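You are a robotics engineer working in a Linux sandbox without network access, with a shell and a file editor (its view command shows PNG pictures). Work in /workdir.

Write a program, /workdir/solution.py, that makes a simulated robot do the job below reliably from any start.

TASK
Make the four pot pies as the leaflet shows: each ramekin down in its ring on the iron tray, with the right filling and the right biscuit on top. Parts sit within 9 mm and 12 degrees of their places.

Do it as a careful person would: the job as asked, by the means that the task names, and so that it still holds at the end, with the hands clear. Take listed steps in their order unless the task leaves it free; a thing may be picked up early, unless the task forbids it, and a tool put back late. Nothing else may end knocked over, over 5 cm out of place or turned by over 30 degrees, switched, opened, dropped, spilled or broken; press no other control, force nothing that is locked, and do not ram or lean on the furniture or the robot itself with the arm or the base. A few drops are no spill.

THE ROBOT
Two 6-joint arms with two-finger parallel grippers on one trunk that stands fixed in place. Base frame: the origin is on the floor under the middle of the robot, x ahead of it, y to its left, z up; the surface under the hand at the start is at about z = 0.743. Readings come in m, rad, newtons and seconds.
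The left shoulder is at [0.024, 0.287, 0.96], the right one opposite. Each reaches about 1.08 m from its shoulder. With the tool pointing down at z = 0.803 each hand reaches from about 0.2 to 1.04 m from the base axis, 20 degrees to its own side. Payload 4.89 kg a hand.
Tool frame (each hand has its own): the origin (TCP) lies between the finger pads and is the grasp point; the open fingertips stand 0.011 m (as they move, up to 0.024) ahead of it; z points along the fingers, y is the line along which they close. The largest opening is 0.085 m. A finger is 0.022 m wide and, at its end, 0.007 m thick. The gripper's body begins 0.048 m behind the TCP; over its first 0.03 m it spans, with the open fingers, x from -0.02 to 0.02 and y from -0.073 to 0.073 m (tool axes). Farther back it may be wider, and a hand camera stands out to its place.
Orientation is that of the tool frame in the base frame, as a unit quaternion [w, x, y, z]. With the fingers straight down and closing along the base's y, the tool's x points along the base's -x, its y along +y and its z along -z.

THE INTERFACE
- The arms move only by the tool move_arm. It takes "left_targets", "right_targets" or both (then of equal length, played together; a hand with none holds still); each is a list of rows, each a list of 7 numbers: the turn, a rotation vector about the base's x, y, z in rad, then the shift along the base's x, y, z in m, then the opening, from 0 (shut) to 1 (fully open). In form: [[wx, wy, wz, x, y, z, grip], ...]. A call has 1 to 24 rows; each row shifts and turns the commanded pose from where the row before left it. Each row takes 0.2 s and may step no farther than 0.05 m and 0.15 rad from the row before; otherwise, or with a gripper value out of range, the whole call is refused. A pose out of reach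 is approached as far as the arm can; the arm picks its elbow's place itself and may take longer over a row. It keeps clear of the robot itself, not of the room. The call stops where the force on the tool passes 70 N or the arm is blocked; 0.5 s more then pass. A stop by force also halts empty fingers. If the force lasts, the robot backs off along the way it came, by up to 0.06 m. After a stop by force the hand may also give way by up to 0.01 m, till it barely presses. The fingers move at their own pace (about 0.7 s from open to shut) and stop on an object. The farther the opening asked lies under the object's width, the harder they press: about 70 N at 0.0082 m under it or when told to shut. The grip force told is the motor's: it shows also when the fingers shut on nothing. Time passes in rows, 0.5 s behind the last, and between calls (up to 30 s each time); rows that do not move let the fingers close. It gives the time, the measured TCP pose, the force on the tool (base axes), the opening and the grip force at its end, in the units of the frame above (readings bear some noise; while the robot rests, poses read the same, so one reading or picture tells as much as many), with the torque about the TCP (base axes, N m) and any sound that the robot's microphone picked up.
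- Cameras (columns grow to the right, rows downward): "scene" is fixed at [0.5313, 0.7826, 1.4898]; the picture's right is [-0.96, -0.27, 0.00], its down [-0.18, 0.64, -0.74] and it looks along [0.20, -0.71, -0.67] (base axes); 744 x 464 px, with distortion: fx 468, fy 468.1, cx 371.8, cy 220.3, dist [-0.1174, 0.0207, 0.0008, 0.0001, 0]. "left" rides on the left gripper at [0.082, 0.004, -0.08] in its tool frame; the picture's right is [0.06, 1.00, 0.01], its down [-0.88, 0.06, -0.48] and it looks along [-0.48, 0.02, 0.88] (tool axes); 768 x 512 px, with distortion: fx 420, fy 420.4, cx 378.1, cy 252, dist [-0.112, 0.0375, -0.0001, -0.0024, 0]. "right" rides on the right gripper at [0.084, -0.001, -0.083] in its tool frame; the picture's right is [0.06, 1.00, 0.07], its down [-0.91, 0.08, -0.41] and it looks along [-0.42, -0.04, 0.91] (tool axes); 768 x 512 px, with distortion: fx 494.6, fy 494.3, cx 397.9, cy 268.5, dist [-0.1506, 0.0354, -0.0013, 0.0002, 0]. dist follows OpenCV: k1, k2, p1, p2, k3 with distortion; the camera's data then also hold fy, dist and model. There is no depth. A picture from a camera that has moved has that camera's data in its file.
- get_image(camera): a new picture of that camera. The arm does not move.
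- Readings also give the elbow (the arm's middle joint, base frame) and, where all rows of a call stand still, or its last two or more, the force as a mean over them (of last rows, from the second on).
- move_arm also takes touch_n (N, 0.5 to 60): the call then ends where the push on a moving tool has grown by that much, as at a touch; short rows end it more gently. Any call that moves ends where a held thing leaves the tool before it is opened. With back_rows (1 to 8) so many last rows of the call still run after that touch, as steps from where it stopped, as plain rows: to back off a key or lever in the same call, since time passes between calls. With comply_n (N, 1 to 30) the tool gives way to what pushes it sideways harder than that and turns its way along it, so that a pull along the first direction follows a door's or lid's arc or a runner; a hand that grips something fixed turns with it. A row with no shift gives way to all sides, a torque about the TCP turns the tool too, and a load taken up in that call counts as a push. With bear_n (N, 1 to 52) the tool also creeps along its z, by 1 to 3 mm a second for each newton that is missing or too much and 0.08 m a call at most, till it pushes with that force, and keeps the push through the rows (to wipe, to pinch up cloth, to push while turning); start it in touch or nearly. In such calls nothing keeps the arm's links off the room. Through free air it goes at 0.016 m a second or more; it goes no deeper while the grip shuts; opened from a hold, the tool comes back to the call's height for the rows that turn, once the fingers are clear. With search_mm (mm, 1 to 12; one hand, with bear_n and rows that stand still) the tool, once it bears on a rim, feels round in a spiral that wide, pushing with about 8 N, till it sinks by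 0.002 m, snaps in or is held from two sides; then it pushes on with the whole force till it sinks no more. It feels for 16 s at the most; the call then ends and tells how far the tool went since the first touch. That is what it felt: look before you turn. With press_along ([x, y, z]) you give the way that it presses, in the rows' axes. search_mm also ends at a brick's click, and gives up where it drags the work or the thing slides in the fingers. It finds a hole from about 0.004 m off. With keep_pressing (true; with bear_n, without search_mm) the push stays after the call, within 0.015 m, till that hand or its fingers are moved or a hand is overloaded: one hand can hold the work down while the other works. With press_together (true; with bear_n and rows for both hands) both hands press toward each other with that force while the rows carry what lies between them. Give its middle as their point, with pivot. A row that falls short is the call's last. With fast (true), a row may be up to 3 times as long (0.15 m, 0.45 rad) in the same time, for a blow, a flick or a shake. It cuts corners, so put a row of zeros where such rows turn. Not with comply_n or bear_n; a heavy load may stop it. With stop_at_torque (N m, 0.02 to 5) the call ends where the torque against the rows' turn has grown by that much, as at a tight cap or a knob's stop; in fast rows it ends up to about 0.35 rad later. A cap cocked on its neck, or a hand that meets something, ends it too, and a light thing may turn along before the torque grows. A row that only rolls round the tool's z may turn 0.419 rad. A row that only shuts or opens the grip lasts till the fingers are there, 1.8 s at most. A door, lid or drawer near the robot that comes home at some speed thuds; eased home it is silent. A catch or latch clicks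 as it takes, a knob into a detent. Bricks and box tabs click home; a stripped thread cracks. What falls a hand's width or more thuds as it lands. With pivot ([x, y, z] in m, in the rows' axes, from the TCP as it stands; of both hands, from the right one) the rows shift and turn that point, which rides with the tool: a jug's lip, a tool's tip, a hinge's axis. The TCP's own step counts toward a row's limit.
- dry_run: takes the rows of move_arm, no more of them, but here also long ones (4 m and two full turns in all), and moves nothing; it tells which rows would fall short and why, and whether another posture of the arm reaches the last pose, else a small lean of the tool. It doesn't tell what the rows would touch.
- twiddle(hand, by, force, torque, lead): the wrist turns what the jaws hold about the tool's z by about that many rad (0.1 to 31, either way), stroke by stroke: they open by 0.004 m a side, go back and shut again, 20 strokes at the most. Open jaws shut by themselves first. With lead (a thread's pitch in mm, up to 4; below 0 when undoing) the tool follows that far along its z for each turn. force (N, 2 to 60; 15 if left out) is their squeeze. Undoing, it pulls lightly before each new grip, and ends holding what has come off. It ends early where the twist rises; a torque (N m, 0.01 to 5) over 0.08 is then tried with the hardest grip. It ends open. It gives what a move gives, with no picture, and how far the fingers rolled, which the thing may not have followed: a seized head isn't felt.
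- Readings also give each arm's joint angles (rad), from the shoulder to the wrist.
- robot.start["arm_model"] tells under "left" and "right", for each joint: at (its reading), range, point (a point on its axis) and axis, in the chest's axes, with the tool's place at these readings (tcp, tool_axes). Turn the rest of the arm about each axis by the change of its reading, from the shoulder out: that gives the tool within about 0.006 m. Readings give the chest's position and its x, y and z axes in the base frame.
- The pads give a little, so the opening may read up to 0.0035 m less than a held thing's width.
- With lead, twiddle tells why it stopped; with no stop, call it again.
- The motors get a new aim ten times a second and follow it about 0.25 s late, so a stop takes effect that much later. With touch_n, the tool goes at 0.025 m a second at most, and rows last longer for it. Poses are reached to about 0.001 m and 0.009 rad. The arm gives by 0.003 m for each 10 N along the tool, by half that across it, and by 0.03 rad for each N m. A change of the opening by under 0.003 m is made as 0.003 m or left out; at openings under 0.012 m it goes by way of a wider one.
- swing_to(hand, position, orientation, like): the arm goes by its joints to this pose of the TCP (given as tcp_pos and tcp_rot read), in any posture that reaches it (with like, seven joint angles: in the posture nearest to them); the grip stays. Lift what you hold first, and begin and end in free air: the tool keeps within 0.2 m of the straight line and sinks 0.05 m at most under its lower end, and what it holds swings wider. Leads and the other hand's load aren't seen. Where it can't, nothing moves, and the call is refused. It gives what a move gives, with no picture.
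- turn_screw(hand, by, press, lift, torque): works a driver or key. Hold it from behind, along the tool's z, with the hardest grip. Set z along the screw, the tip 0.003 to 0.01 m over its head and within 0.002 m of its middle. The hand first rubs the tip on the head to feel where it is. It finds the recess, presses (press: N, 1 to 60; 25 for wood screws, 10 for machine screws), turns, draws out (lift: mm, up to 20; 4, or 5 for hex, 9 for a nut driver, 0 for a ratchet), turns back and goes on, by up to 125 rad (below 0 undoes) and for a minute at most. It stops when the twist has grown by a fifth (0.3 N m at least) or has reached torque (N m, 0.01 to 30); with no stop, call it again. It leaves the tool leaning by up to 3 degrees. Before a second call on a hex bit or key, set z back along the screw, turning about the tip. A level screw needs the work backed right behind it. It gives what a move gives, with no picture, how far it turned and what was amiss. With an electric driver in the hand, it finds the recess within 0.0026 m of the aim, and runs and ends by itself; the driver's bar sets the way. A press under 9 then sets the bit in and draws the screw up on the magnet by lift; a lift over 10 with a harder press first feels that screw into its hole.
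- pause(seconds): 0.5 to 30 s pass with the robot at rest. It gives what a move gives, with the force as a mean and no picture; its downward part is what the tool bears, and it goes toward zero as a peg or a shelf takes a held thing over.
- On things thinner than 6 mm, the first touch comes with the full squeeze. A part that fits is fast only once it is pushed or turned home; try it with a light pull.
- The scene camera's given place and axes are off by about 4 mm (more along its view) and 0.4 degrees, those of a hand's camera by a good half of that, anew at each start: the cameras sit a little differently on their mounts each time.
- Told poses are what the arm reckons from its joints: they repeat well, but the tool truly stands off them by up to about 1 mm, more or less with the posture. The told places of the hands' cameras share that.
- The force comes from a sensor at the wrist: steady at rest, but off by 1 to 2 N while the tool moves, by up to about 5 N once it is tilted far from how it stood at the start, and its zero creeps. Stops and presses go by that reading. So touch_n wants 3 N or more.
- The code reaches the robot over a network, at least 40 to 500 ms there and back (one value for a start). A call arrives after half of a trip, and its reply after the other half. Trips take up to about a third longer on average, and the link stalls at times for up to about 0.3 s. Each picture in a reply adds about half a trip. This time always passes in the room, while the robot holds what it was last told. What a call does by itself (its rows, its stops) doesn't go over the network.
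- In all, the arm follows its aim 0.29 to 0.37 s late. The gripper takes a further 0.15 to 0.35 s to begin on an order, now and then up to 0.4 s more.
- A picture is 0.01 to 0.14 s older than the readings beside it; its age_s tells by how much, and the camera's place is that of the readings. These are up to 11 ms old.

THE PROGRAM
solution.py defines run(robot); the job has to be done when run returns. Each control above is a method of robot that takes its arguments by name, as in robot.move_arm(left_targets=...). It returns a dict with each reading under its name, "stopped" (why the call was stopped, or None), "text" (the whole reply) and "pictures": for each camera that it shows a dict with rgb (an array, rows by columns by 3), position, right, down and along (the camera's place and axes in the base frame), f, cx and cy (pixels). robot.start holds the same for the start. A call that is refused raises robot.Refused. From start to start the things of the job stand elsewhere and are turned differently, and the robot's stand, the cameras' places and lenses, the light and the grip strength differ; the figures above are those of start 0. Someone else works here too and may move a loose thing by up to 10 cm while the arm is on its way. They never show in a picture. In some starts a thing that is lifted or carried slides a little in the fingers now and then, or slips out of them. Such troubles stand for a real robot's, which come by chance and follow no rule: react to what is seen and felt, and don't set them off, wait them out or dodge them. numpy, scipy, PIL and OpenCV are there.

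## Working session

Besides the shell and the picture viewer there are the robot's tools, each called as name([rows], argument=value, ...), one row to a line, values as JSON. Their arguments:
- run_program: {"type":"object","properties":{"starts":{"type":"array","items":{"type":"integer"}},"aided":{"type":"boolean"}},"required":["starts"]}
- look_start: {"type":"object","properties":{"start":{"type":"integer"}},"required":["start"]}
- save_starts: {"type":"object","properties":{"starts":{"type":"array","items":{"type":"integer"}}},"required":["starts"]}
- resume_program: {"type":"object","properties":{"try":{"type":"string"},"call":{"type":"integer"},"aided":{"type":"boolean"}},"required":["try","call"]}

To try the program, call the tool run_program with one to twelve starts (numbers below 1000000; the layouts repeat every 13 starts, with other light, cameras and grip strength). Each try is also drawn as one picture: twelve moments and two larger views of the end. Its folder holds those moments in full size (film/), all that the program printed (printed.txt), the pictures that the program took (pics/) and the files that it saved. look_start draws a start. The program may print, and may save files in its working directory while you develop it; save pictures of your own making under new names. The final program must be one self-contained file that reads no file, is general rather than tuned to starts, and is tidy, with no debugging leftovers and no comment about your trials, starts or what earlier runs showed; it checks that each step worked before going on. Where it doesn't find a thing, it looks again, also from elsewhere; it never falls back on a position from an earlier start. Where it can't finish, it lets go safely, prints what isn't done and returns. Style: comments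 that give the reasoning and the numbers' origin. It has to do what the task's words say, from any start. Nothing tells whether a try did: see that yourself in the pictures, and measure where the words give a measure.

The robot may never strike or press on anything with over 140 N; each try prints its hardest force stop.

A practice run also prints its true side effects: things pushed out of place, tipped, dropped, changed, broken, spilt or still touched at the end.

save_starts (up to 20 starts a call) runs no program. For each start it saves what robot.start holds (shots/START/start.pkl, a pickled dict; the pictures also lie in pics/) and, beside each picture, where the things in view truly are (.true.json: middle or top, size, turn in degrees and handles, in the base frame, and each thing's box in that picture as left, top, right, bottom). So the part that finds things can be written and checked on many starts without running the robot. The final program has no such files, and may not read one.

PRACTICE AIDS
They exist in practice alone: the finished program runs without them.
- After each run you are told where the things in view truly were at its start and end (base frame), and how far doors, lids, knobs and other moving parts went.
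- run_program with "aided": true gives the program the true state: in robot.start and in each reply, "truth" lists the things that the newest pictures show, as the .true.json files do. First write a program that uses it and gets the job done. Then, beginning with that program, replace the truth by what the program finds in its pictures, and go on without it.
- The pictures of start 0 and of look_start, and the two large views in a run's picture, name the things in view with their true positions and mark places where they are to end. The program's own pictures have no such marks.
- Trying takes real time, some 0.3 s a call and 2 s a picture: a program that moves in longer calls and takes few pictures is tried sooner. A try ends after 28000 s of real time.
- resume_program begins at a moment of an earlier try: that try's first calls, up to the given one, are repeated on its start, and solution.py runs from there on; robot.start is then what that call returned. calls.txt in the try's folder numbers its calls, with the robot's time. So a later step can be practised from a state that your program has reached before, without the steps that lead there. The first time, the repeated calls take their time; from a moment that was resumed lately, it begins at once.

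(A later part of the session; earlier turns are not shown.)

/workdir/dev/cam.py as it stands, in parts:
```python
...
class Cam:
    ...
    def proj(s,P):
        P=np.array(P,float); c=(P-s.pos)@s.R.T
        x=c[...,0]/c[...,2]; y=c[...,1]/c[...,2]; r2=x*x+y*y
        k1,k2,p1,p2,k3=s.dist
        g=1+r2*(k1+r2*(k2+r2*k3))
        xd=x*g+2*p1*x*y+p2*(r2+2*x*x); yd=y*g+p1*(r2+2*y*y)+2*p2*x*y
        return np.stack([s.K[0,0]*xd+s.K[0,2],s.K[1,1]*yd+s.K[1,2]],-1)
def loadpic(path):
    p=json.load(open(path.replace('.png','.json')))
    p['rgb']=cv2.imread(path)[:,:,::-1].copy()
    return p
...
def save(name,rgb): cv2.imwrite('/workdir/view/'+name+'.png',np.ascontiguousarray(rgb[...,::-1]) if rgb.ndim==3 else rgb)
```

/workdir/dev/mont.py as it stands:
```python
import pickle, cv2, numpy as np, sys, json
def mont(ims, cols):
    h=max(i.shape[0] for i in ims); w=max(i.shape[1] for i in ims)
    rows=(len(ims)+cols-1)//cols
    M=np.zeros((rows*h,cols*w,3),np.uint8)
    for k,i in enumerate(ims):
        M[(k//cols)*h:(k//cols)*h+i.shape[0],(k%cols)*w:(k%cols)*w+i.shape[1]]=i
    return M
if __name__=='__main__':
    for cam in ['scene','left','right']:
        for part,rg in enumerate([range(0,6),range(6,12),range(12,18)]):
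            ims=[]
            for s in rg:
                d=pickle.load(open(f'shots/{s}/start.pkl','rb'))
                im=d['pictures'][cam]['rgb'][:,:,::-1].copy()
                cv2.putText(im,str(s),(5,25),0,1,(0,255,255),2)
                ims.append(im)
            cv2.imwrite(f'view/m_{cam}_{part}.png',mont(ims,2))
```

run_program(starts=[13,1,2,3,4,5,6,7,8,9,10,11], aided=true)

```text
start 13: the program ran to its end; ended at 93 s after 63 calls; force stops 0; side effects: none; picture: runs/006_start13/film.png
truly, at the start (base frame, m): iron pie tray middle [0.848, 0.003, 0.754], turned -68.0 degrees; white ramekin middle [0.724, 0.264, 0.764], turned -20.0 degrees; white ramekin middle [0.843, 0.44, 0.764], turned -124.0 degrees; red ramekin middle [0.644, 0.417, 0.764], turned -72.0 degrees; blue ramekin middle [0.928, 0.28, 0.764], turned -74.0 degrees; vegetable filling middle [0.759, -0.216, 0.765], turned 69.0 degrees; gravy filling middle [0.85, -0.381, 0.765], turned 179.0 degrees; gravy filling middle [0.956, -0.309, 0.765], turned -94.0 degrees; vegetable filling middle [0.848, -0.212, 0.765], turned -95.0 degrees; round biscuit middle [0.865, -0.284, 0.76], turned -43.0 degrees; round biscuit middle [0.741, -0.297, 0.76], turned 149.0 degrees; heart biscuit middle [0.932, -0.237, 0.76], turned -29.0 degrees; star biscuit middle [0.849, -0.501, 0.752], turned 67.0 degrees; pastry board middle [0.846, -0.304, 0.747], turned -98.0 degrees
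truly, at the end (base frame, m): iron pie tray middle [0.848, 0.003, 0.754], turned -68.0 degrees; white ramekin middle [0.724, 0.264, 0.764], turned -20.0 degrees; white ramekin middle [0.843, 0.44, 0.764], turned -124.0 degrees; red ramekin middle [0.644, 0.417, 0.764], turned -72.0 degrees; blue ramekin middle [0.928, 0.28, 0.764], turned -74.0 degrees; vegetable filling middle [0.759, -0.216, 0.765], turned 69.0 degrees; gravy filling middle [0.85, -0.381, 0.765], turned 179.0 degrees; gravy filling middle [0.956, -0.309, 0.765], turned -94.0 degrees; vegetable filling middle [0.848, -0.212, 0.765], turned -95.0 degrees; round biscuit middle [0.865, -0.284, 0.76], turned -43.0 degrees; round biscuit middle [0.741, -0.297, 0.76], turned 149.0 degrees; heart biscuit middle [0.932, -0.237, 0.76], turned -29.0 degrees; star biscuit middle [0.849, -0.501, 0.752], turned 67.0 degrees
[('hot sauce bottle', [1.095, -0.259], [0.067, 0.067, 0.191])]

start 1: the program ran to its end; ended at 99 s after 61 calls; force stops 0; side effects: none; picture: runs/006_start1/film.png
truly, at the start (base frame, m): iron pie tray middle [0.753, 0.082, 0.75], turned -177.0 degrees; white ramekin middle [0.619, 0.273, 0.759], turned -110.0 degrees; white ramekin middle [0.726, 0.409, 0.759], turned 36.0 degrees; red ramekin middle [0.828, 0.453, 0.759], turned -174.0 degrees; blue ramekin middle [0.923, 0.351, 0.759], turned 164.0 degrees; gravy filling middle [0.678, -0.153, 0.76], turned 3.0 degrees; gravy filling middle [0.827, -0.279, 0.76], turned -139.0 degrees; vegetable filling middle [0.905, -0.223, 0.76], turned -51.0 degrees; vegetable filling middle [0.748, -0.096, 0.76], turned -48.0 degrees; round biscuit middle [0.799, -0.202, 0.756], turned -85.0 degrees; round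 biscuit middle [0.839, -0.109, 0.756], turned 2.0 degrees; heart biscuit middle [0.712, -0.251, 0.756], turned 103.0 degrees; star biscuit middle [0.793, -0.468, 0.747], turned -109.0 degrees; coarse salt jar middle [0.634, -0.372, 0.793], turned 99.0 degrees; pastry board middle [0.8, -0.218, 0.742], turned -68.0 degrees
truly, at the end (base frame, m): iron pie tray middle [0.753, 0.082, 0.75], turned -177.0 degrees; white ramekin middle [0.619, 0.273, 0.759], turned -110.0 degrees; white ramekin middle [0.726, 0.409, 0.759], turned 36.0 degrees; red ramekin middle [0.828, 0.453, 0.759], turned -174.0 degrees; blue ramekin middle [0.923, 0.351, 0.759], turned 164.0 degrees; gravy filling middle [0.678, -0.153, 0.76], turned 3.0 degrees; gravy filling middle [0.827, -0.279, 0.76], turned -139.0 degrees; vegetable filling middle [0.905, -0.223, 0.76], turned -51.0 degrees; vegetable filling middle [0.748, -0.096, 0.76], turned -48.0 degrees; round biscuit middle [0.799, -0.202, 0.756], turned -85.0 degrees; round biscuit middle [0.839, -0.109, 0.756], turned 2.0 degrees; heart biscuit middle [0.712, -0.251, 0.756], turned 103.0 degrees; star biscuit middle [0.793, -0.468, 0.747], turned -109.0 degrees; coarse salt jar middle [0.634, -0.372, 0.793], turned 99.0 degrees
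[('coarse salt jar', [0.634, -0.372], [0.048, 0.048, 0.109]), ('hot sauce bottle', [0.984, 0.504], [0.067, 0.067, 0.191])]

start 2: the program ran to its end; ended at 78 s after 63 calls; force stops 0; side effects: none; picture: runs/006_start2/film.png
truly, at the start (base frame, m): iron pie tray middle [0.829, -0.036, 0.744], turned -176.0 degrees; white ramekin middle [0.696, 0.276, 0.753], turned -127.0 degrees; white ramekin middle [0.764, 0.169, 0.753], turned 39.0 degrees; red ramekin middle [1.055, 0.161, 0.753], turned -121.0 degrees; blue ramekin middle [0.971, 0.289, 0.753], turned 35.0 degrees; gravy filling middle [0.771, -0.428, 0.754], turned -85.0 degrees; vegetable filling middle [0.757, -0.507, 0.754], turned -179.0 degrees; vegetable filling middle [0.882, -0.376, 0.754], turned 33.0 degrees; gravy filling middle [0.667, -0.334, 0.754], turned -161.0 degrees; round biscuit middle [0.749, -0.341, 0.749], turned 18.0 degrees; round biscuit middle [0.681, -0.427, 0.749], turned -166.0 degrees; heart biscuit middle [0.852, -0.295, 0.749], turned -163.0 degrees; star biscuit middle [0.635, -0.557, 0.748], turned -122.0 degrees; pastry board middle [0.764, -0.412, 0.736], turned -81.0 degrees
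truly, at the end (base frame, m): iron pie tray middle [0.829, -0.036, 0.744], turned -176.0 degrees; white ramekin middle [0.696, 0.276, 0.753], turned -127.0 degrees; white ramekin middle [0.764, 0.169, 0.753], turned 39.0 degrees; red ramekin middle [1.055, 0.161, 0.753], turned -121.0 degrees; blue ramekin middle [0.971, 0.289, 0.753], turned 35.0 degrees; gravy filling middle [0.771, -0.428, 0.754], turned -85.0 degrees; vegetable filling middle [0.757, -0.507, 0.754], turned -179.0 degrees; vegetable filling middle [0.882, -0.376, 0.754], turned 33.0 degrees; gravy filling middle [0.667, -0.334, 0.754], turned -161.0 degrees; round biscuit middle [0.749, -0.341, 0.749], turned 18.0 degrees; round biscuit middle [0.681, -0.427, 0.749], turned -166.0 degrees; heart biscuit middle [0.852, -0.295, 0.749], turned -163.0 degrees; star biscuit middle [0.635, -0.557, 0.748], turned -122.0 degrees
[('dish soap', [1.001, 0.45], [0.078, 0.05, 0.225])]

start 3: the program ran to its end; ended at 81 s after 63 calls; force stops 0; side effects: none; picture: runs/006_start3/film.png
truly, at the start (base frame, m): iron pie tray middle [0.828, 0.102, 0.748], turned -82.0 degrees; white ramekin middle [0.673, 0.303, 0.757], turned -3.0 degrees; white ramekin middle [0.874, 0.334, 0.757], turned 15.0 degrees; red ramekin middle [0.883, 0.468, 0.757], turned 177.0 degrees; blue ramekin middle [0.656, 0.438, 0.757], turned 142.0 degrees; vegetable filling middle [0.73, -0.132, 0.757], turned -19.0 degrees; vegetable filling middle [0.808, -0.243, 0.757], turned 172.0 degrees; gravy filling middle [1.019, -0.2, 0.75], turned 50.0 degrees; gravy filling middle [0.93, -0.147, 0.757], turned -142.0 degrees; round biscuit middle [0.836, -0.131, 0.753], turned -143.0 degrees; round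 biscuit middle [0.83, -0.319, 0.753], turned 33.0 degrees; heart biscuit middle [0.734, -0.199, 0.753], turned 4.0 degrees; star biscuit middle [0.852, -0.427, 0.746], turned -85.0 degrees; pastry board middle [0.813, -0.232, 0.74], turned -101.0 degrees; square onion jar middle [0.656, -0.047, 0.789], turned -110.0 degrees
truly, at the end (base frame, m): iron pie tray middle [0.828, 0.102, 0.748], turned -82.0 degrees; white ramekin middle [0.673, 0.303, 0.757], turned -3.0 degrees; white ramekin middle [0.874, 0.334, 0.757], turned 15.0 degrees; red ramekin middle [0.883, 0.468, 0.757], turned 177.0 degrees; blue ramekin middle [0.656, 0.438, 0.757], turned 142.0 degrees; vegetable filling middle [0.73, -0.132, 0.757], turned -19.0 degrees; vegetable filling middle [0.808, -0.243, 0.757], turned 172.0 degrees; gravy filling middle [1.019, -0.2, 0.75], turned 50.0 degrees; gravy filling middle [0.93, -0.147, 0.757], turned -142.0 degrees; round biscuit middle [0.836, -0.131, 0.753], turned -143.0 degrees; round biscuit middle [0.83, -0.319, 0.753], turned 33.0 degrees; heart biscuit middle [0.734, -0.199, 0.753], turned 4.0 degrees; star biscuit middle [0.852, -0.427, 0.746], turned -85.0 degrees
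[('hot sauce bottle', [0.918, 0.64], [0.067, 0.067, 0.191]), ('square onion jar', [0.656, -0.047], [0.043, 0.043, 0.106]), ('soup can', [1.105, -0.36], [0.078, 0.078, 0.148])]

start 4: the program ran to its end; ended at 95 s after 65 calls; force stops 0; side effects: none; picture: runs/006_start4/film.png
truly, at the start (base frame, m): iron pie tray middle [0.722, 0.093, 0.754], turned 93.0 degrees; white ramekin middle [0.641, 0.327, 0.763], turned -66.0 degrees; white ramekin middle [0.777, 0.322, 0.763], turned -160.0 degrees; red ramekin middle [0.942, 0.446, 0.763], turned -101.0 degrees; blue ramekin middle [0.779, 0.501, 0.763], turned 30.0 degrees; gravy filling middle [0.786, -0.174, 0.764], turned 14.0 degrees; gravy filling middle [0.946, -0.281, 0.764], turned 101.0 degrees; vegetable filling middle [0.82, -0.329, 0.764], turned -66.0 degrees; vegetable filling middle [0.683, -0.2, 0.764], turned -84.0 degrees; round biscuit middle [0.8, -0.263, 0.759], turned 60.0 degrees; round biscuit middle [0.863, -0.147, 0.759], turned 29.0 degrees; heart biscuit middle [0.702, -0.286, 0.759], turned -116.0 degrees; star biscuit middle [0.741, -0.458, 0.752], turned -7.0 degrees; pastry board middle [0.814, -0.248, 0.746], turned -77.0 degrees; soup can middle [0.973, -0.47, 0.816], turned 40.0 degrees
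truly, at the end (base frame, m): iron pie tray middle [0.722, 0.093, 0.754], turned 93.0 degrees; white ramekin middle [0.641, 0.327, 0.763], turned -66.0 degrees; white ramekin middle [0.777, 0.322, 0.763], turned -160.0 degrees; red ramekin middle [0.942, 0.446, 0.763], turned -101.0 degrees; blue ramekin middle [0.779, 0.501, 0.763], turned 30.0 degrees; gravy filling middle [0.786, -0.174, 0.764], turned 14.0 degrees; gravy filling middle [0.946, -0.281, 0.764], turned 101.0 degrees; vegetable filling middle [0.82, -0.329, 0.764], turned -66.0 degrees; vegetable filling middle [0.683, -0.2, 0.764], turned -84.0 degrees; round biscuit middle [0.863, -0.147, 0.759], turned 29.0 degrees; heart biscuit middle [0.702, -0.286, 0.759], turned -116.0 degrees; star biscuit middle [0.741, -0.458, 0.752], turned -7.0 degrees
[('tumbler', [0.87, 0.628], [0.08, 0.078, 0.092]), ('soup can', [0.973, -0.47], [0.078, 0.078, 0.148]), ('square onion jar', [1.101, -0.278], [0.043, 0.043, 0.106])]

start 5: the program ran to its end; ended at 96 s after 63 calls; force stops 0; side effects: none; picture: runs/006_start5/film.png
truly, at the start (base frame, m): iron pie tray middle [0.768, 0.071, 0.744], turned -176.0 degrees; white ramekin middle [0.65, 0.286, 0.753], turned -41.0 degrees; white ramekin middle [0.761, 0.444, 0.753], turned -82.0 degrees; red ramekin middle [0.854, 0.291, 0.753], turned 94.0 degrees; blue ramekin middle [0.899, 0.505, 0.753], turned -90.0 degrees; gravy filling middle [0.751, -0.301, 0.754], turned -10.0 degrees; gravy filling middle [0.882, -0.314, 0.754], turned -68.0 degrees; vegetable filling middle [0.695, -0.215, 0.754], turned -155.0 degrees; vegetable filling middle [0.969, -0.282, 0.754], turned -76.0 degrees; round biscuit middle [0.791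, -0.157, 0.75], turned -63.0 degrees; round biscuit middle [0.882, -0.158, 0.75], turned -44.0 degrees; heart biscuit middle [0.825, -0.222, 0.75], turned 28.0 degrees; star biscuit middle [0.672, -0.288, 0.742], turned -93.0 degrees; pastry board middle [0.836, -0.247, 0.737], turned -67.0 degrees
truly, at the end (base frame, m): iron pie tray middle [0.768, 0.071, 0.744], turned -176.0 degrees; white ramekin middle [0.65, 0.286, 0.753], turned -41.0 degrees; white ramekin middle [0.761, 0.444, 0.753], turned -82.0 degrees; red ramekin middle [0.854, 0.291, 0.753], turned 94.0 degrees; blue ramekin middle [0.899, 0.505, 0.753], turned -90.0 degrees; gravy filling middle [0.751, -0.301, 0.754], turned -10.0 degrees; gravy filling middle [0.882, -0.314, 0.754], turned -68.0 degrees; vegetable filling middle [0.695, -0.215, 0.754], turned -155.0 degrees; vegetable filling middle [0.969, -0.282, 0.754], turned -76.0 degrees; round biscuit middle [0.791, -0.157, 0.75], turned -63.0 degrees; round biscuit middle [0.882, -0.158, 0.75], turned -44.0 degrees; heart biscuit middle [0.825, -0.222, 0.75], turned 28.0 degrees; star biscuit middle [0.672, -0.288, 0.742], turned -93.0 degrees; dish soap middle [0.754, 0.64, 0.846], turned -31.0 degrees
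[('dish soap', [0.754, 0.64], [0.078, 0.05, 0.225]), ('soup can', [1.067, -0.429], [0.078, 0.078, 0.148])]

start 6: the program ran to its end; ended at 86 s after 65 calls; force stops 0; side effects: none; picture: runs/006_start6/film.png
truly, at the start (base frame, m): iron pie tray middle [0.73, 0.147, 0.76], turned -151.0 degrees; white ramekin middle [0.78, 0.554, 0.77], turned -71.0 degrees; white ramekin middle [0.667, 0.407, 0.77], turned -71.0 degrees; red ramekin middle [0.626, 0.522, 0.77], turned -2.0 degrees; blue ramekin middle [0.89, 0.417, 0.77], turned -42.0 degrees; gravy filling middle [0.877, -0.161, 0.771], turned -102.0 degrees; vegetable filling middle [0.791, -0.305, 0.771], turned -88.0 degrees; vegetable filling middle [0.78, -0.091, 0.771], turned 103.0 degrees; gravy filling middle [0.662, -0.129, 0.771], turned -15.0 degrees; round biscuit middle [0.789, -0.177, 0.766], turned 44.0 degrees; round biscuit middle [0.869, -0.074, 0.766], turned -159.0 degrees; heart biscuit middle [0.668, -0.208, 0.766], turned 149.0 degrees; star biscuit middle [0.713, -0.408, 0.758], turned 32.0 degrees; pastry board middle [0.794, -0.199, 0.752], turned -76.0 degrees; tumbler middle [1.041, -0.178, 0.794], turned -56.0 degrees
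truly, at the end (base frame, m): iron pie tray middle [0.73, 0.147, 0.76], turned -151.0 degrees; white ramekin middle [0.78, 0.554, 0.77], turned -71.0 degrees; white ramekin middle [0.667, 0.407, 0.77], turned -71.0 degrees; red ramekin middle [0.626, 0.522, 0.77], turned -2.0 degrees; blue ramekin middle [0.89, 0.417, 0.77], turned -42.0 degrees; gravy filling middle [0.877, -0.161, 0.771], turned -102.0 degrees; vegetable filling middle [0.791, -0.305, 0.771], turned -88.0 degrees; vegetable filling middle [0.78, -0.091, 0.771], turned 103.0 degrees; gravy filling middle [0.662, -0.129, 0.771], turned -15.0 degrees; round biscuit middle [0.789, -0.177, 0.766], turned 44.0 degrees; round biscuit middle [0.869, -0.074, 0.766], turned -159.0 degrees; heart biscuit middle [0.668, -0.208, 0.766], turned 149.0 degrees; star biscuit middle [0.713, -0.408, 0.758], turned 32.0 degrees
[('tumbler', [1.041, -0.178], [0.08, 0.078, 0.092])]

start 7: the program ran to its end; ended at 88 s after 63 calls; force stops 0; side effects: none; picture: runs/006_start7/film.png
truly, at the start (base frame, m): iron pie tray middle [0.843, 0.068, 0.752], turned -83.0 degrees; white ramekin middle [0.724, 0.298, 0.763], turned 79.0 degrees; white ramekin middle [0.801, 0.458, 0.763], turned 168.0 degrees; red ramekin middle [0.678, 0.451, 0.763], turned 27.0 degrees; blue ramekin middle [0.868, 0.331, 0.763], turned 55.0 degrees; vegetable filling middle [0.864, -0.157, 0.762], turned 126.0 degrees; gravy filling middle [0.772, -0.17, 0.762], turned 145.0 degrees; gravy filling middle [0.809, -0.347, 0.762], turned -32.0 degrees; vegetable filling middle [0.715, -0.334, 0.762], turned -29.0 degrees; round biscuit middle [0.939, -0.306, 0.757], turned 77.0 degrees; round biscuit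 middle [0.73, -0.231, 0.757], turned -48.0 degrees; heart biscuit middle [0.945, -0.17, 0.757], turned -109.0 degrees; star biscuit middle [0.838, -0.265, 0.757], turned -140.0 degrees; pastry board middle [0.85, -0.253, 0.743], turned -102.0 degrees
truly, at the end (base frame, m): iron pie tray middle [0.843, 0.068, 0.752], turned -83.0 degrees; white ramekin middle [0.724, 0.298, 0.763], turned 79.0 degrees; white ramekin middle [0.801, 0.458, 0.763], turned 168.0 degrees; red ramekin middle [0.678, 0.451, 0.763], turned 27.0 degrees; blue ramekin middle [0.868, 0.331, 0.763], turned 55.0 degrees; vegetable filling middle [0.864, -0.157, 0.762], turned 126.0 degrees; gravy filling middle [0.772, -0.17, 0.762], turned 145.0 degrees; gravy filling middle [0.809, -0.347, 0.762], turned -32.0 degrees; vegetable filling middle [0.715, -0.334, 0.762], turned -29.0 degrees; round biscuit middle [0.939, -0.306, 0.757], turned 77.0 degrees; round biscuit middle [0.73, -0.231, 0.757], turned -48.0 degrees; heart biscuit middle [0.945, -0.17, 0.757], turned -109.0 degrees; star biscuit middle [0.838, -0.265, 0.757], turned -140.0 degrees
[('syrup bottle', [0.985, 0.489], [0.066, 0.066, 0.256]), ('hot sauce bottle', [1.095, -0.432], [0.067, 0.067, 0.191]), ('square onion jar', [1.139, -0.23], [0.043, 0.043, 0.106])]

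start 8: the program ran to its end; ended at 85 s after 65 calls; force stops 0; side effects: none; picture: runs/006_start8/film.png
truly, at the start (base frame, m): iron pie tray middle [0.813, 0.013, 0.744], turned -165.0 degrees; white ramekin middle [0.681, 0.255, 0.753], turned -80.0 degrees; white ramekin middle [0.828, 0.362, 0.753], turned 142.0 degrees; red ramekin middle [0.671, 0.387, 0.753], turned 26.0 degrees; blue ramekin middle [0.833, 0.216, 0.753], turned -34.0 degrees; vegetable filling middle [0.681, -0.209, 0.754], turned -86.0 degrees; vegetable filling middle [0.796, -0.173, 0.754], turned -145.0 degrees; gravy filling middle [0.809, -0.298, 0.754], turned 14.0 degrees; gravy filling middle [0.93, -0.283, 0.754], turned -78.0 degrees; round biscuit middle [0.774, -0.364, 0.75], turned -30.0 degrees; round biscuit middle [0.874, -0.172, 0.75], turned 66.0 degrees; heart biscuit middle [0.712, -0.294, 0.75], turned 149.0 degrees; star biscuit middle [0.822, -0.474, 0.742], turned 169.0 degrees; pastry board middle [0.813, -0.277, 0.737], turned -85.0 degrees
truly, at the end (base frame, m): iron pie tray middle [0.813, 0.013, 0.744], turned -165.0 degrees; white ramekin middle [0.681, 0.255, 0.753], turned -80.0 degrees; white ramekin middle [0.828, 0.362, 0.753], turned 142.0 degrees; red ramekin middle [0.671, 0.387, 0.753], turned 26.0 degrees; blue ramekin middle [0.833, 0.216, 0.753], turned -34.0 degrees; vegetable filling middle [0.681, -0.209, 0.754], turned -86.0 degrees; vegetable filling middle [0.796, -0.173, 0.754], turned -145.0 degrees; gravy filling middle [0.809, -0.298, 0.754], turned 14.0 degrees; gravy filling middle [0.93, -0.283, 0.754], turned -78.0 degrees; round biscuit middle [0.774, -0.364, 0.75], turned -30.0 degrees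; round biscuit middle [0.874, -0.172, 0.75], turned 66.0 degrees; heart biscuit middle [0.712, -0.294, 0.75], turned 149.0 degrees; star biscuit middle [0.822, -0.474, 0.742], turned 169.0 degrees
[('square onion jar', [1.051, -0.511], [0.043, 0.043, 0.106])]

start 9: the program crashed; ended at 52 s after 35 calls; force stops 0; side effects: none; picture: runs/006_start9/film.png
truly, at the start (base frame, m): iron pie tray middle [0.865, -0.062, 0.752], turned -109.0 degrees; white ramekin middle [0.986, 0.153, 0.761], turned -137.0 degrees; white ramekin middle [1.023, 0.29, 0.761], turned -33.0 degrees; red ramekin middle [0.881, 0.371, 0.761], turned 79.0 degrees; blue ramekin middle [0.986, -0.416, 0.769], turned 18.0 degrees; vegetable filling middle [0.89, -0.332, 0.763], turned 67.0 degrees; vegetable filling middle [0.957, -0.314, 0.763], turned -148.0 degrees; gravy filling middle [0.815, 0.275, 0.755], turned -34.0 degrees; gravy filling middle [0.853, -0.402, 0.763], turned -173.0 degrees; round biscuit middle [0.786, -0.302, 0.758], turned -144.0 degrees; round biscuit middle [0.834, -0.467, 0.758], turned -18.0 degrees; heart biscuit middle [0.79, -0.382, 0.758], turned -11.0 degrees; star biscuit middle [0.66, -0.383, 0.75], turned -4.0 degrees; pastry board middle [0.867, -0.393, 0.745], turned -104.0 degrees
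truly, at the end (base frame, m): iron pie tray middle [0.865, -0.062, 0.752], turned -109.0 degrees; white ramekin middle [0.986, 0.153, 0.761], turned -137.0 degrees; white ramekin middle [1.023, 0.29, 0.761], turned -33.0 degrees; red ramekin middle [0.881, 0.371, 0.761], turned 79.0 degrees; blue ramekin middle [0.986, -0.416, 0.769], turned 18.0 degrees; vegetable filling middle [0.89, -0.332, 0.763], turned 67.0 degrees; vegetable filling middle [0.957, -0.314, 0.763], turned -148.0 degrees; gravy filling middle [0.815, 0.275, 0.755], turned -34.0 degrees; gravy filling middle [0.853, -0.402, 0.763], turned -173.0 degrees; round biscuit middle [0.786, -0.302, 0.758], turned -144.0 degrees; round biscuit middle [0.834, -0.467, 0.758], turned -18.0 degrees; heart biscuit middle [0.79, -0.382, 0.758], turned -11.0 degrees; star biscuit middle [0.66, -0.383, 0.75], turned -4.0 degrees
Traceback (most recent call last):
  File "solution.py", line 69, in run
    lf=find(TT,'pot pie leaflet')[0]; tray=find(TT,'iron pie tray')[0]
       ~~~~~~~~~~~~~~~~~~~~~~~~~~^^^
IndexError: list index out of range

start 10: the program ran to its end; ended at 102 s after 63 calls; force stops 0; side effects: none; picture: runs/006_start10/film.png
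truly, at the start (base frame, m): iron pie tray middle [0.827, 0.103, 0.743], turned -68.0 degrees; white ramekin middle [0.709, 0.393, 0.753], turned -127.0 degrees; white ramekin middle [0.873, 0.385, 0.753], turned -164.0 degrees; red ramekin middle [0.643, 0.54, 0.753], turned -44.0 degrees; blue ramekin middle [0.784, 0.529, 0.753], turned 3.0 degrees; gravy filling middle [0.866, -0.113, 0.753], turned 132.0 degrees; gravy filling middle [0.981, -0.238, 0.753], turned -101.0 degrees; vegetable filling middle [0.761, -0.13, 0.753], turned 7.0 degrees; vegetable filling middle [0.836, -0.341, 0.753], turned -175.0 degrees; round biscuit middle [0.852, -0.207, 0.748], turned 4.0 degrees; round biscuit middle [0.952, -0.148, 0.748], turned -95.0 degrees; heart biscuit middle [0.704, -0.253, 0.74], turned 44.0 degrees; star biscuit middle [0.811, -0.426, 0.74], turned -130.0 degrees; pastry board middle [0.868, -0.229, 0.734], turned -90.0 degrees
truly, at the end (base frame, m): iron pie tray middle [0.827, 0.103, 0.743], turned -68.0 degrees; white ramekin middle [0.709, 0.393, 0.753], turned -127.0 degrees; white ramekin middle [0.873, 0.385, 0.753], turned -164.0 degrees; red ramekin middle [0.643, 0.54, 0.753], turned -44.0 degrees; blue ramekin middle [0.784, 0.529, 0.753], turned 3.0 degrees; gravy filling middle [0.866, -0.113, 0.753], turned 132.0 degrees; gravy filling middle [0.981, -0.238, 0.753], turned -101.0 degrees; vegetable filling middle [0.761, -0.13, 0.753], turned 7.0 degrees; vegetable filling middle [0.836, -0.341, 0.753], turned -175.0 degrees; round biscuit middle [0.852, -0.207, 0.748], turned 4.0 degrees; round biscuit middle [0.952, -0.148, 0.748], turned -95.0 degrees; heart biscuit middle [0.704, -0.253, 0.74], turned 44.0 degrees; star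 biscuit middle [0.811, -0.426, 0.74], turned -130.0 degrees
[('syrup bottle', [0.963, 0.517], [0.066, 0.066, 0.256])]

start 11: the program ran to its end; ended at 82 s after 65 calls; force stops 0; side effects: none; picture: runs/006_start11/film.png
truly, at the start (base frame, m): iron pie tray middle [0.812, 0.107, 0.744], turned 3.0 degrees; white ramekin middle [0.664, 0.328, 0.753], turned 86.0 degrees; white ramekin middle [0.909, 0.38, 0.753], turned -163.0 degrees; red ramekin middle [0.784, 0.412, 0.753], turned 24.0 degrees; blue ramekin middle [0.705, 0.513, 0.753], turned 0.0 degrees; gravy filling middle [0.805, -0.064, 0.754], turned -141.0 degrees; gravy filling middle [1.02, -0.311, 0.746], turned -163.0 degrees; vegetable filling middle [0.719, -0.107, 0.754], turned -32.0 degrees; vegetable filling middle [0.818, -0.278, 0.754], turned 65.0 degrees; round biscuit middle [0.815, -0.18, 0.749], turned -101.0 degrees; round biscuit middle [0.965, -0.098, 0.742], turned 122.0 degrees; heart biscuit middle [0.729, -0.192, 0.749], turned -79.0 degrees; star biscuit middle [0.796, -0.412, 0.742], turned -151.0 degrees; pastry board middle [0.815, -0.18, 0.736], turned -82.0 degrees
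truly, at the end (base frame, m): iron pie tray middle [0.812, 0.107, 0.744], turned 3.0 degrees; white ramekin middle [0.664, 0.328, 0.753], turned 86.0 degrees; white ramekin middle [0.909, 0.38, 0.753], turned -163.0 degrees; red ramekin middle [0.784, 0.412, 0.753], turned 24.0 degrees; blue ramekin middle [0.705, 0.513, 0.753], turned 0.0 degrees; gravy filling middle [0.805, -0.064, 0.754], turned -141.0 degrees; gravy filling middle [1.02, -0.311, 0.746], turned -163.0 degrees; vegetable filling middle [0.719, -0.107, 0.754], turned -32.0 degrees; vegetable filling middle [0.818, -0.278, 0.754], turned 65.0 degrees; round biscuit middle [0.815, -0.18, 0.749], turned -101.0 degrees; round biscuit middle [0.965, -0.098, 0.742], turned 122.0 degrees; heart biscuit middle [0.729, -0.192, 0.749], turned -79.0 degrees; star biscuit middle [0.796, -0.412, 0.742], turned -151.0 degrees
[('hot sauce bottle', [0.897, 0.623], [0.067, 0.067, 0.191])]
```

```bash
cd /workdir; cp solution.py dev/collect.py
cat > dev/data.py <<'E'
import glob,pickle,os
from cam import *
def load(s,run=None):
    d=run or sorted(x for x in glob.glob(f'/workdir/runs/*_start{s}') if os.path.exists(x+'/meta.pkl'))[-1]
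    meta=pickle.load(open(d+'/meta.pkl','rb'))
    fs=[f for f in sorted(glob.glob(d+'/pics/*.png')) if not os.path.basename(f).startswith('000')]
    T={}
    for m,f in zip(meta,fs):
        m['pic']=loadpic(f); m['file']=f
        for t in m['truth']: T[(t['name'],tuple(np.round(t['centre'],2)))]=t
    return meta,list(T.values())
S=[13,1,2,3,4,5,6,7,8,10,11]
E
cd dev; python3 - <<'E'
from data import *
from mont import mont
ims=[]
for s in S:
    meta,T=load(s)
    m=[m for m in meta if m['tag']=='leaflet'][-1]
    im=cv2.rotate(m['pic']['rgb'],cv2.ROTATE_180)[80:480,110:660].copy()
    cv2.putText(im,str(s),(5,25),0,1,(255,255,0),2); ims.append(im)
save('a',mont(ims,3))
E
```

```text
(no output)
```

View /workdir/view/a.png

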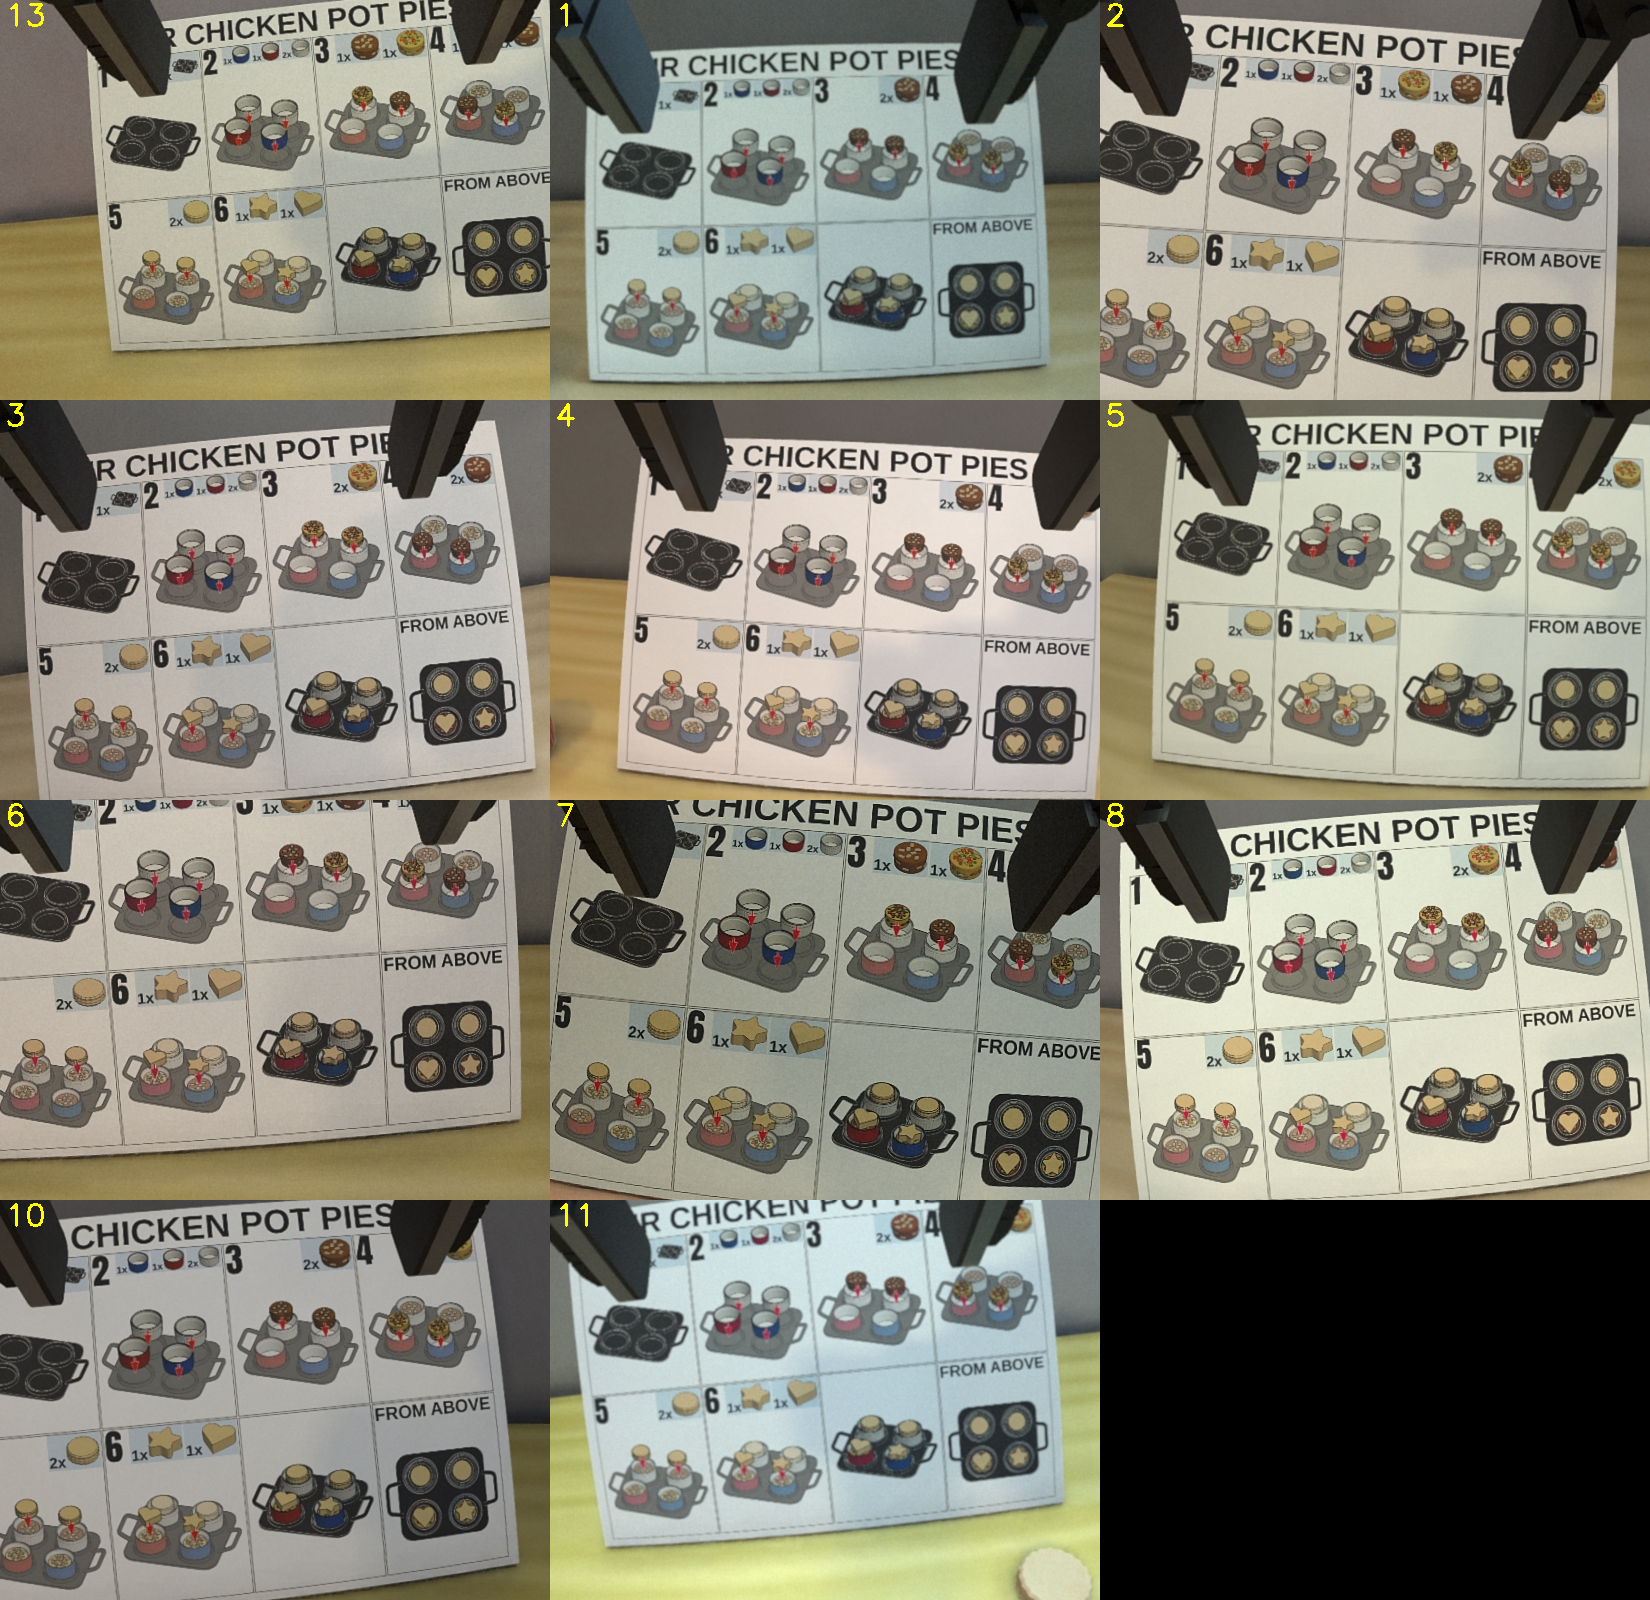

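```bash
cd /workdir/dev; python3 - <<'E'
from data import *
from mont import mont
meta,T=load(7)
save('a',mont([cv2.resize(m['pic']['rgb'],None,fx=.5,fy=.5,interpolation=cv2.INTER_AREA) for m in meta if m['tag'] in('survey','far','tray')],4))
ims=[]
for s in S:
    meta,T=load(s)
    for tag in ['white ramekin','blue ramekin','star biscuit','heart biscuit']:
        for m in [m for m in meta if m['tag']==tag][:1]:
            c=Cam(m['pic']); t=min([t for t in T if t['name']==tag],key=lambda t:np.linalg.norm(t['centre']-m['p']))
            u,v=c.proj(t['centre']).astype(int)
            ims.append(cv2.resize(cv2.getRectSubPix(c.rgb,(240,240),(int(u),int(v))),(200,200),interpolation=cv2.INTER_AREA))
save('b',mont(ims,8))
E
```

```text
(no output)
```

View /workdir/view/a.png

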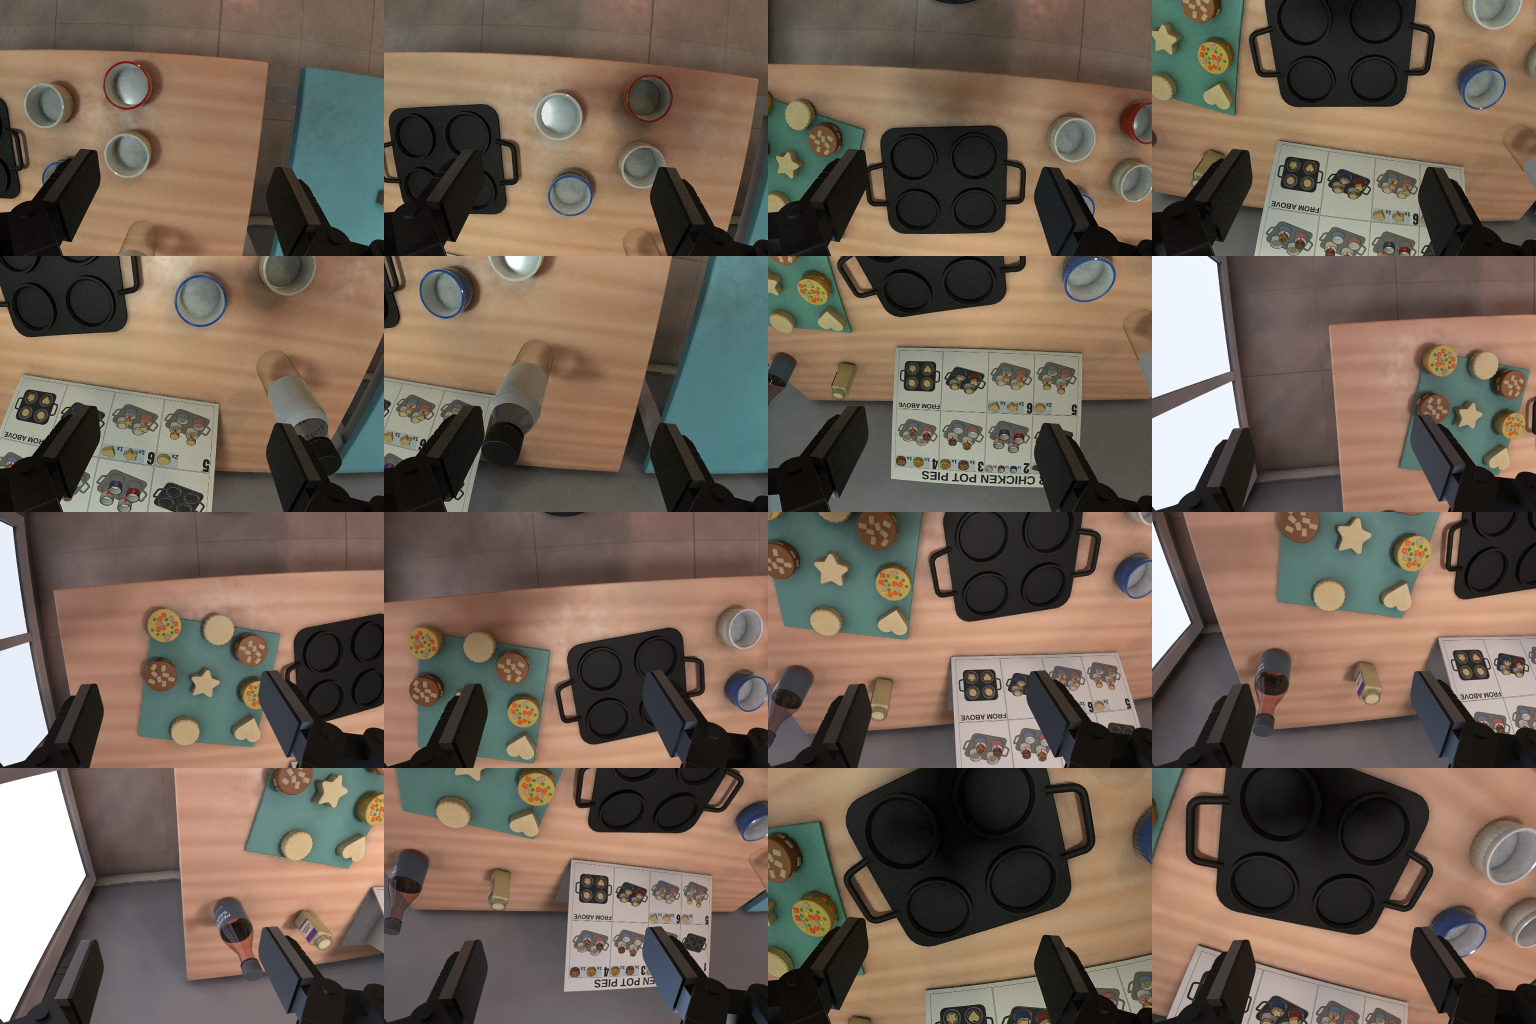

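View /workdir/view/b.png

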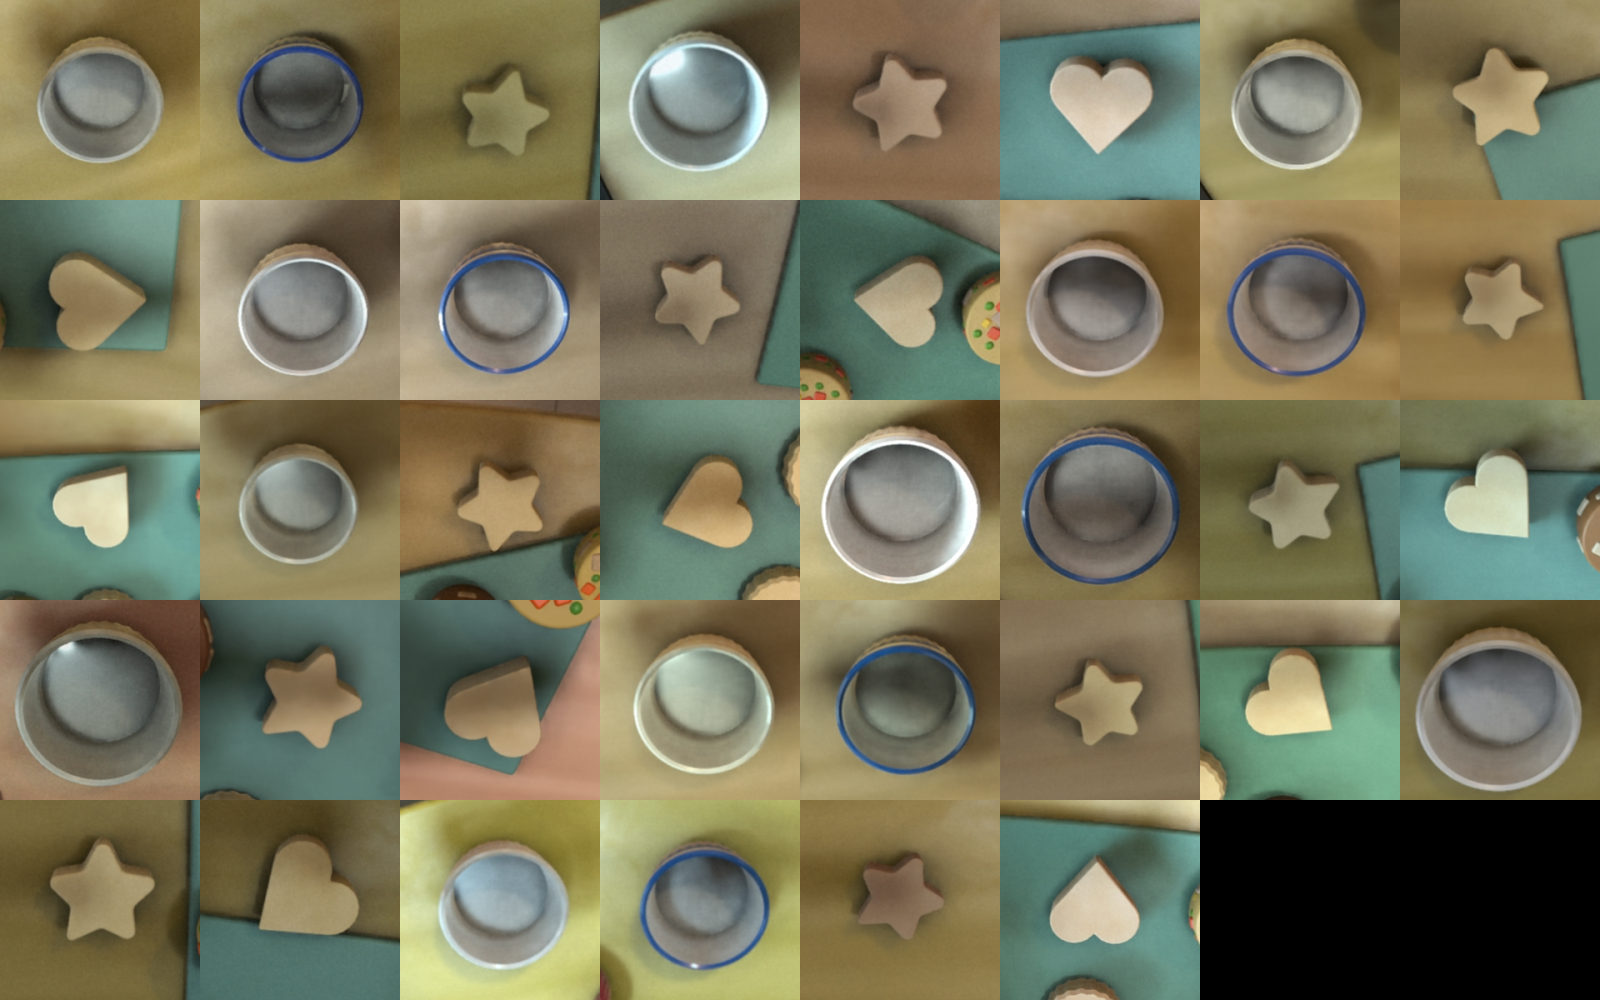

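```bash
cd /workdir/dev; python3 - <<'E'
from data import *
from mont import mont
ims=[]
for s,h in [(13,'left'),(3,'right'),(5,'left')]:
    meta,T=load(s)
    ms=[m for m in meta if m['hand']==h]
    A=np.percentile(np.array([m['pic']['rgb'] for m in ms]),70,axis=0)
    A=(255*(A/255)**.55).astype(np.uint8)
    m=ms[0]; c=Cam(m['pic'])
    for sg in (-1,1):
        w=m['w']/2
        P=lambda x,y,z: c.proj(m['p']+m['R']@np.array([x,sg*(w+y),z]))
        u,v=P(0,0.003,-0.002).astype(int); k=3
        im=cv2.resize(cv2.getRectSubPix(A,(161,161),(int(u),int(v))),None,fx=k,fy=k,interpolation=cv2.INTER_CUBIC)
        for q in [(0.011,0,0.0104),(0.011,0.007,0.0104),(-0.011,0,0.0104),(-0.011,0,-0.01),(0.011,0,-0.01),(0.011,0.007,-0.01),(0,0,0.0104),(-0.011,0,0),(0.011,0,0),(0.011,0.007,0.0)]:
            a=((P(*q)-[u-80,v-80]+.5)*k-.5).round().astype(int); cv2.circle(im,tuple(a.tolist()),2,(255,0,0),-1)
        ims.append(im)
save('a',mont([ims[i] for i in (0,2,4,1,3,5)],3))
E
```

```text
(no output)
```

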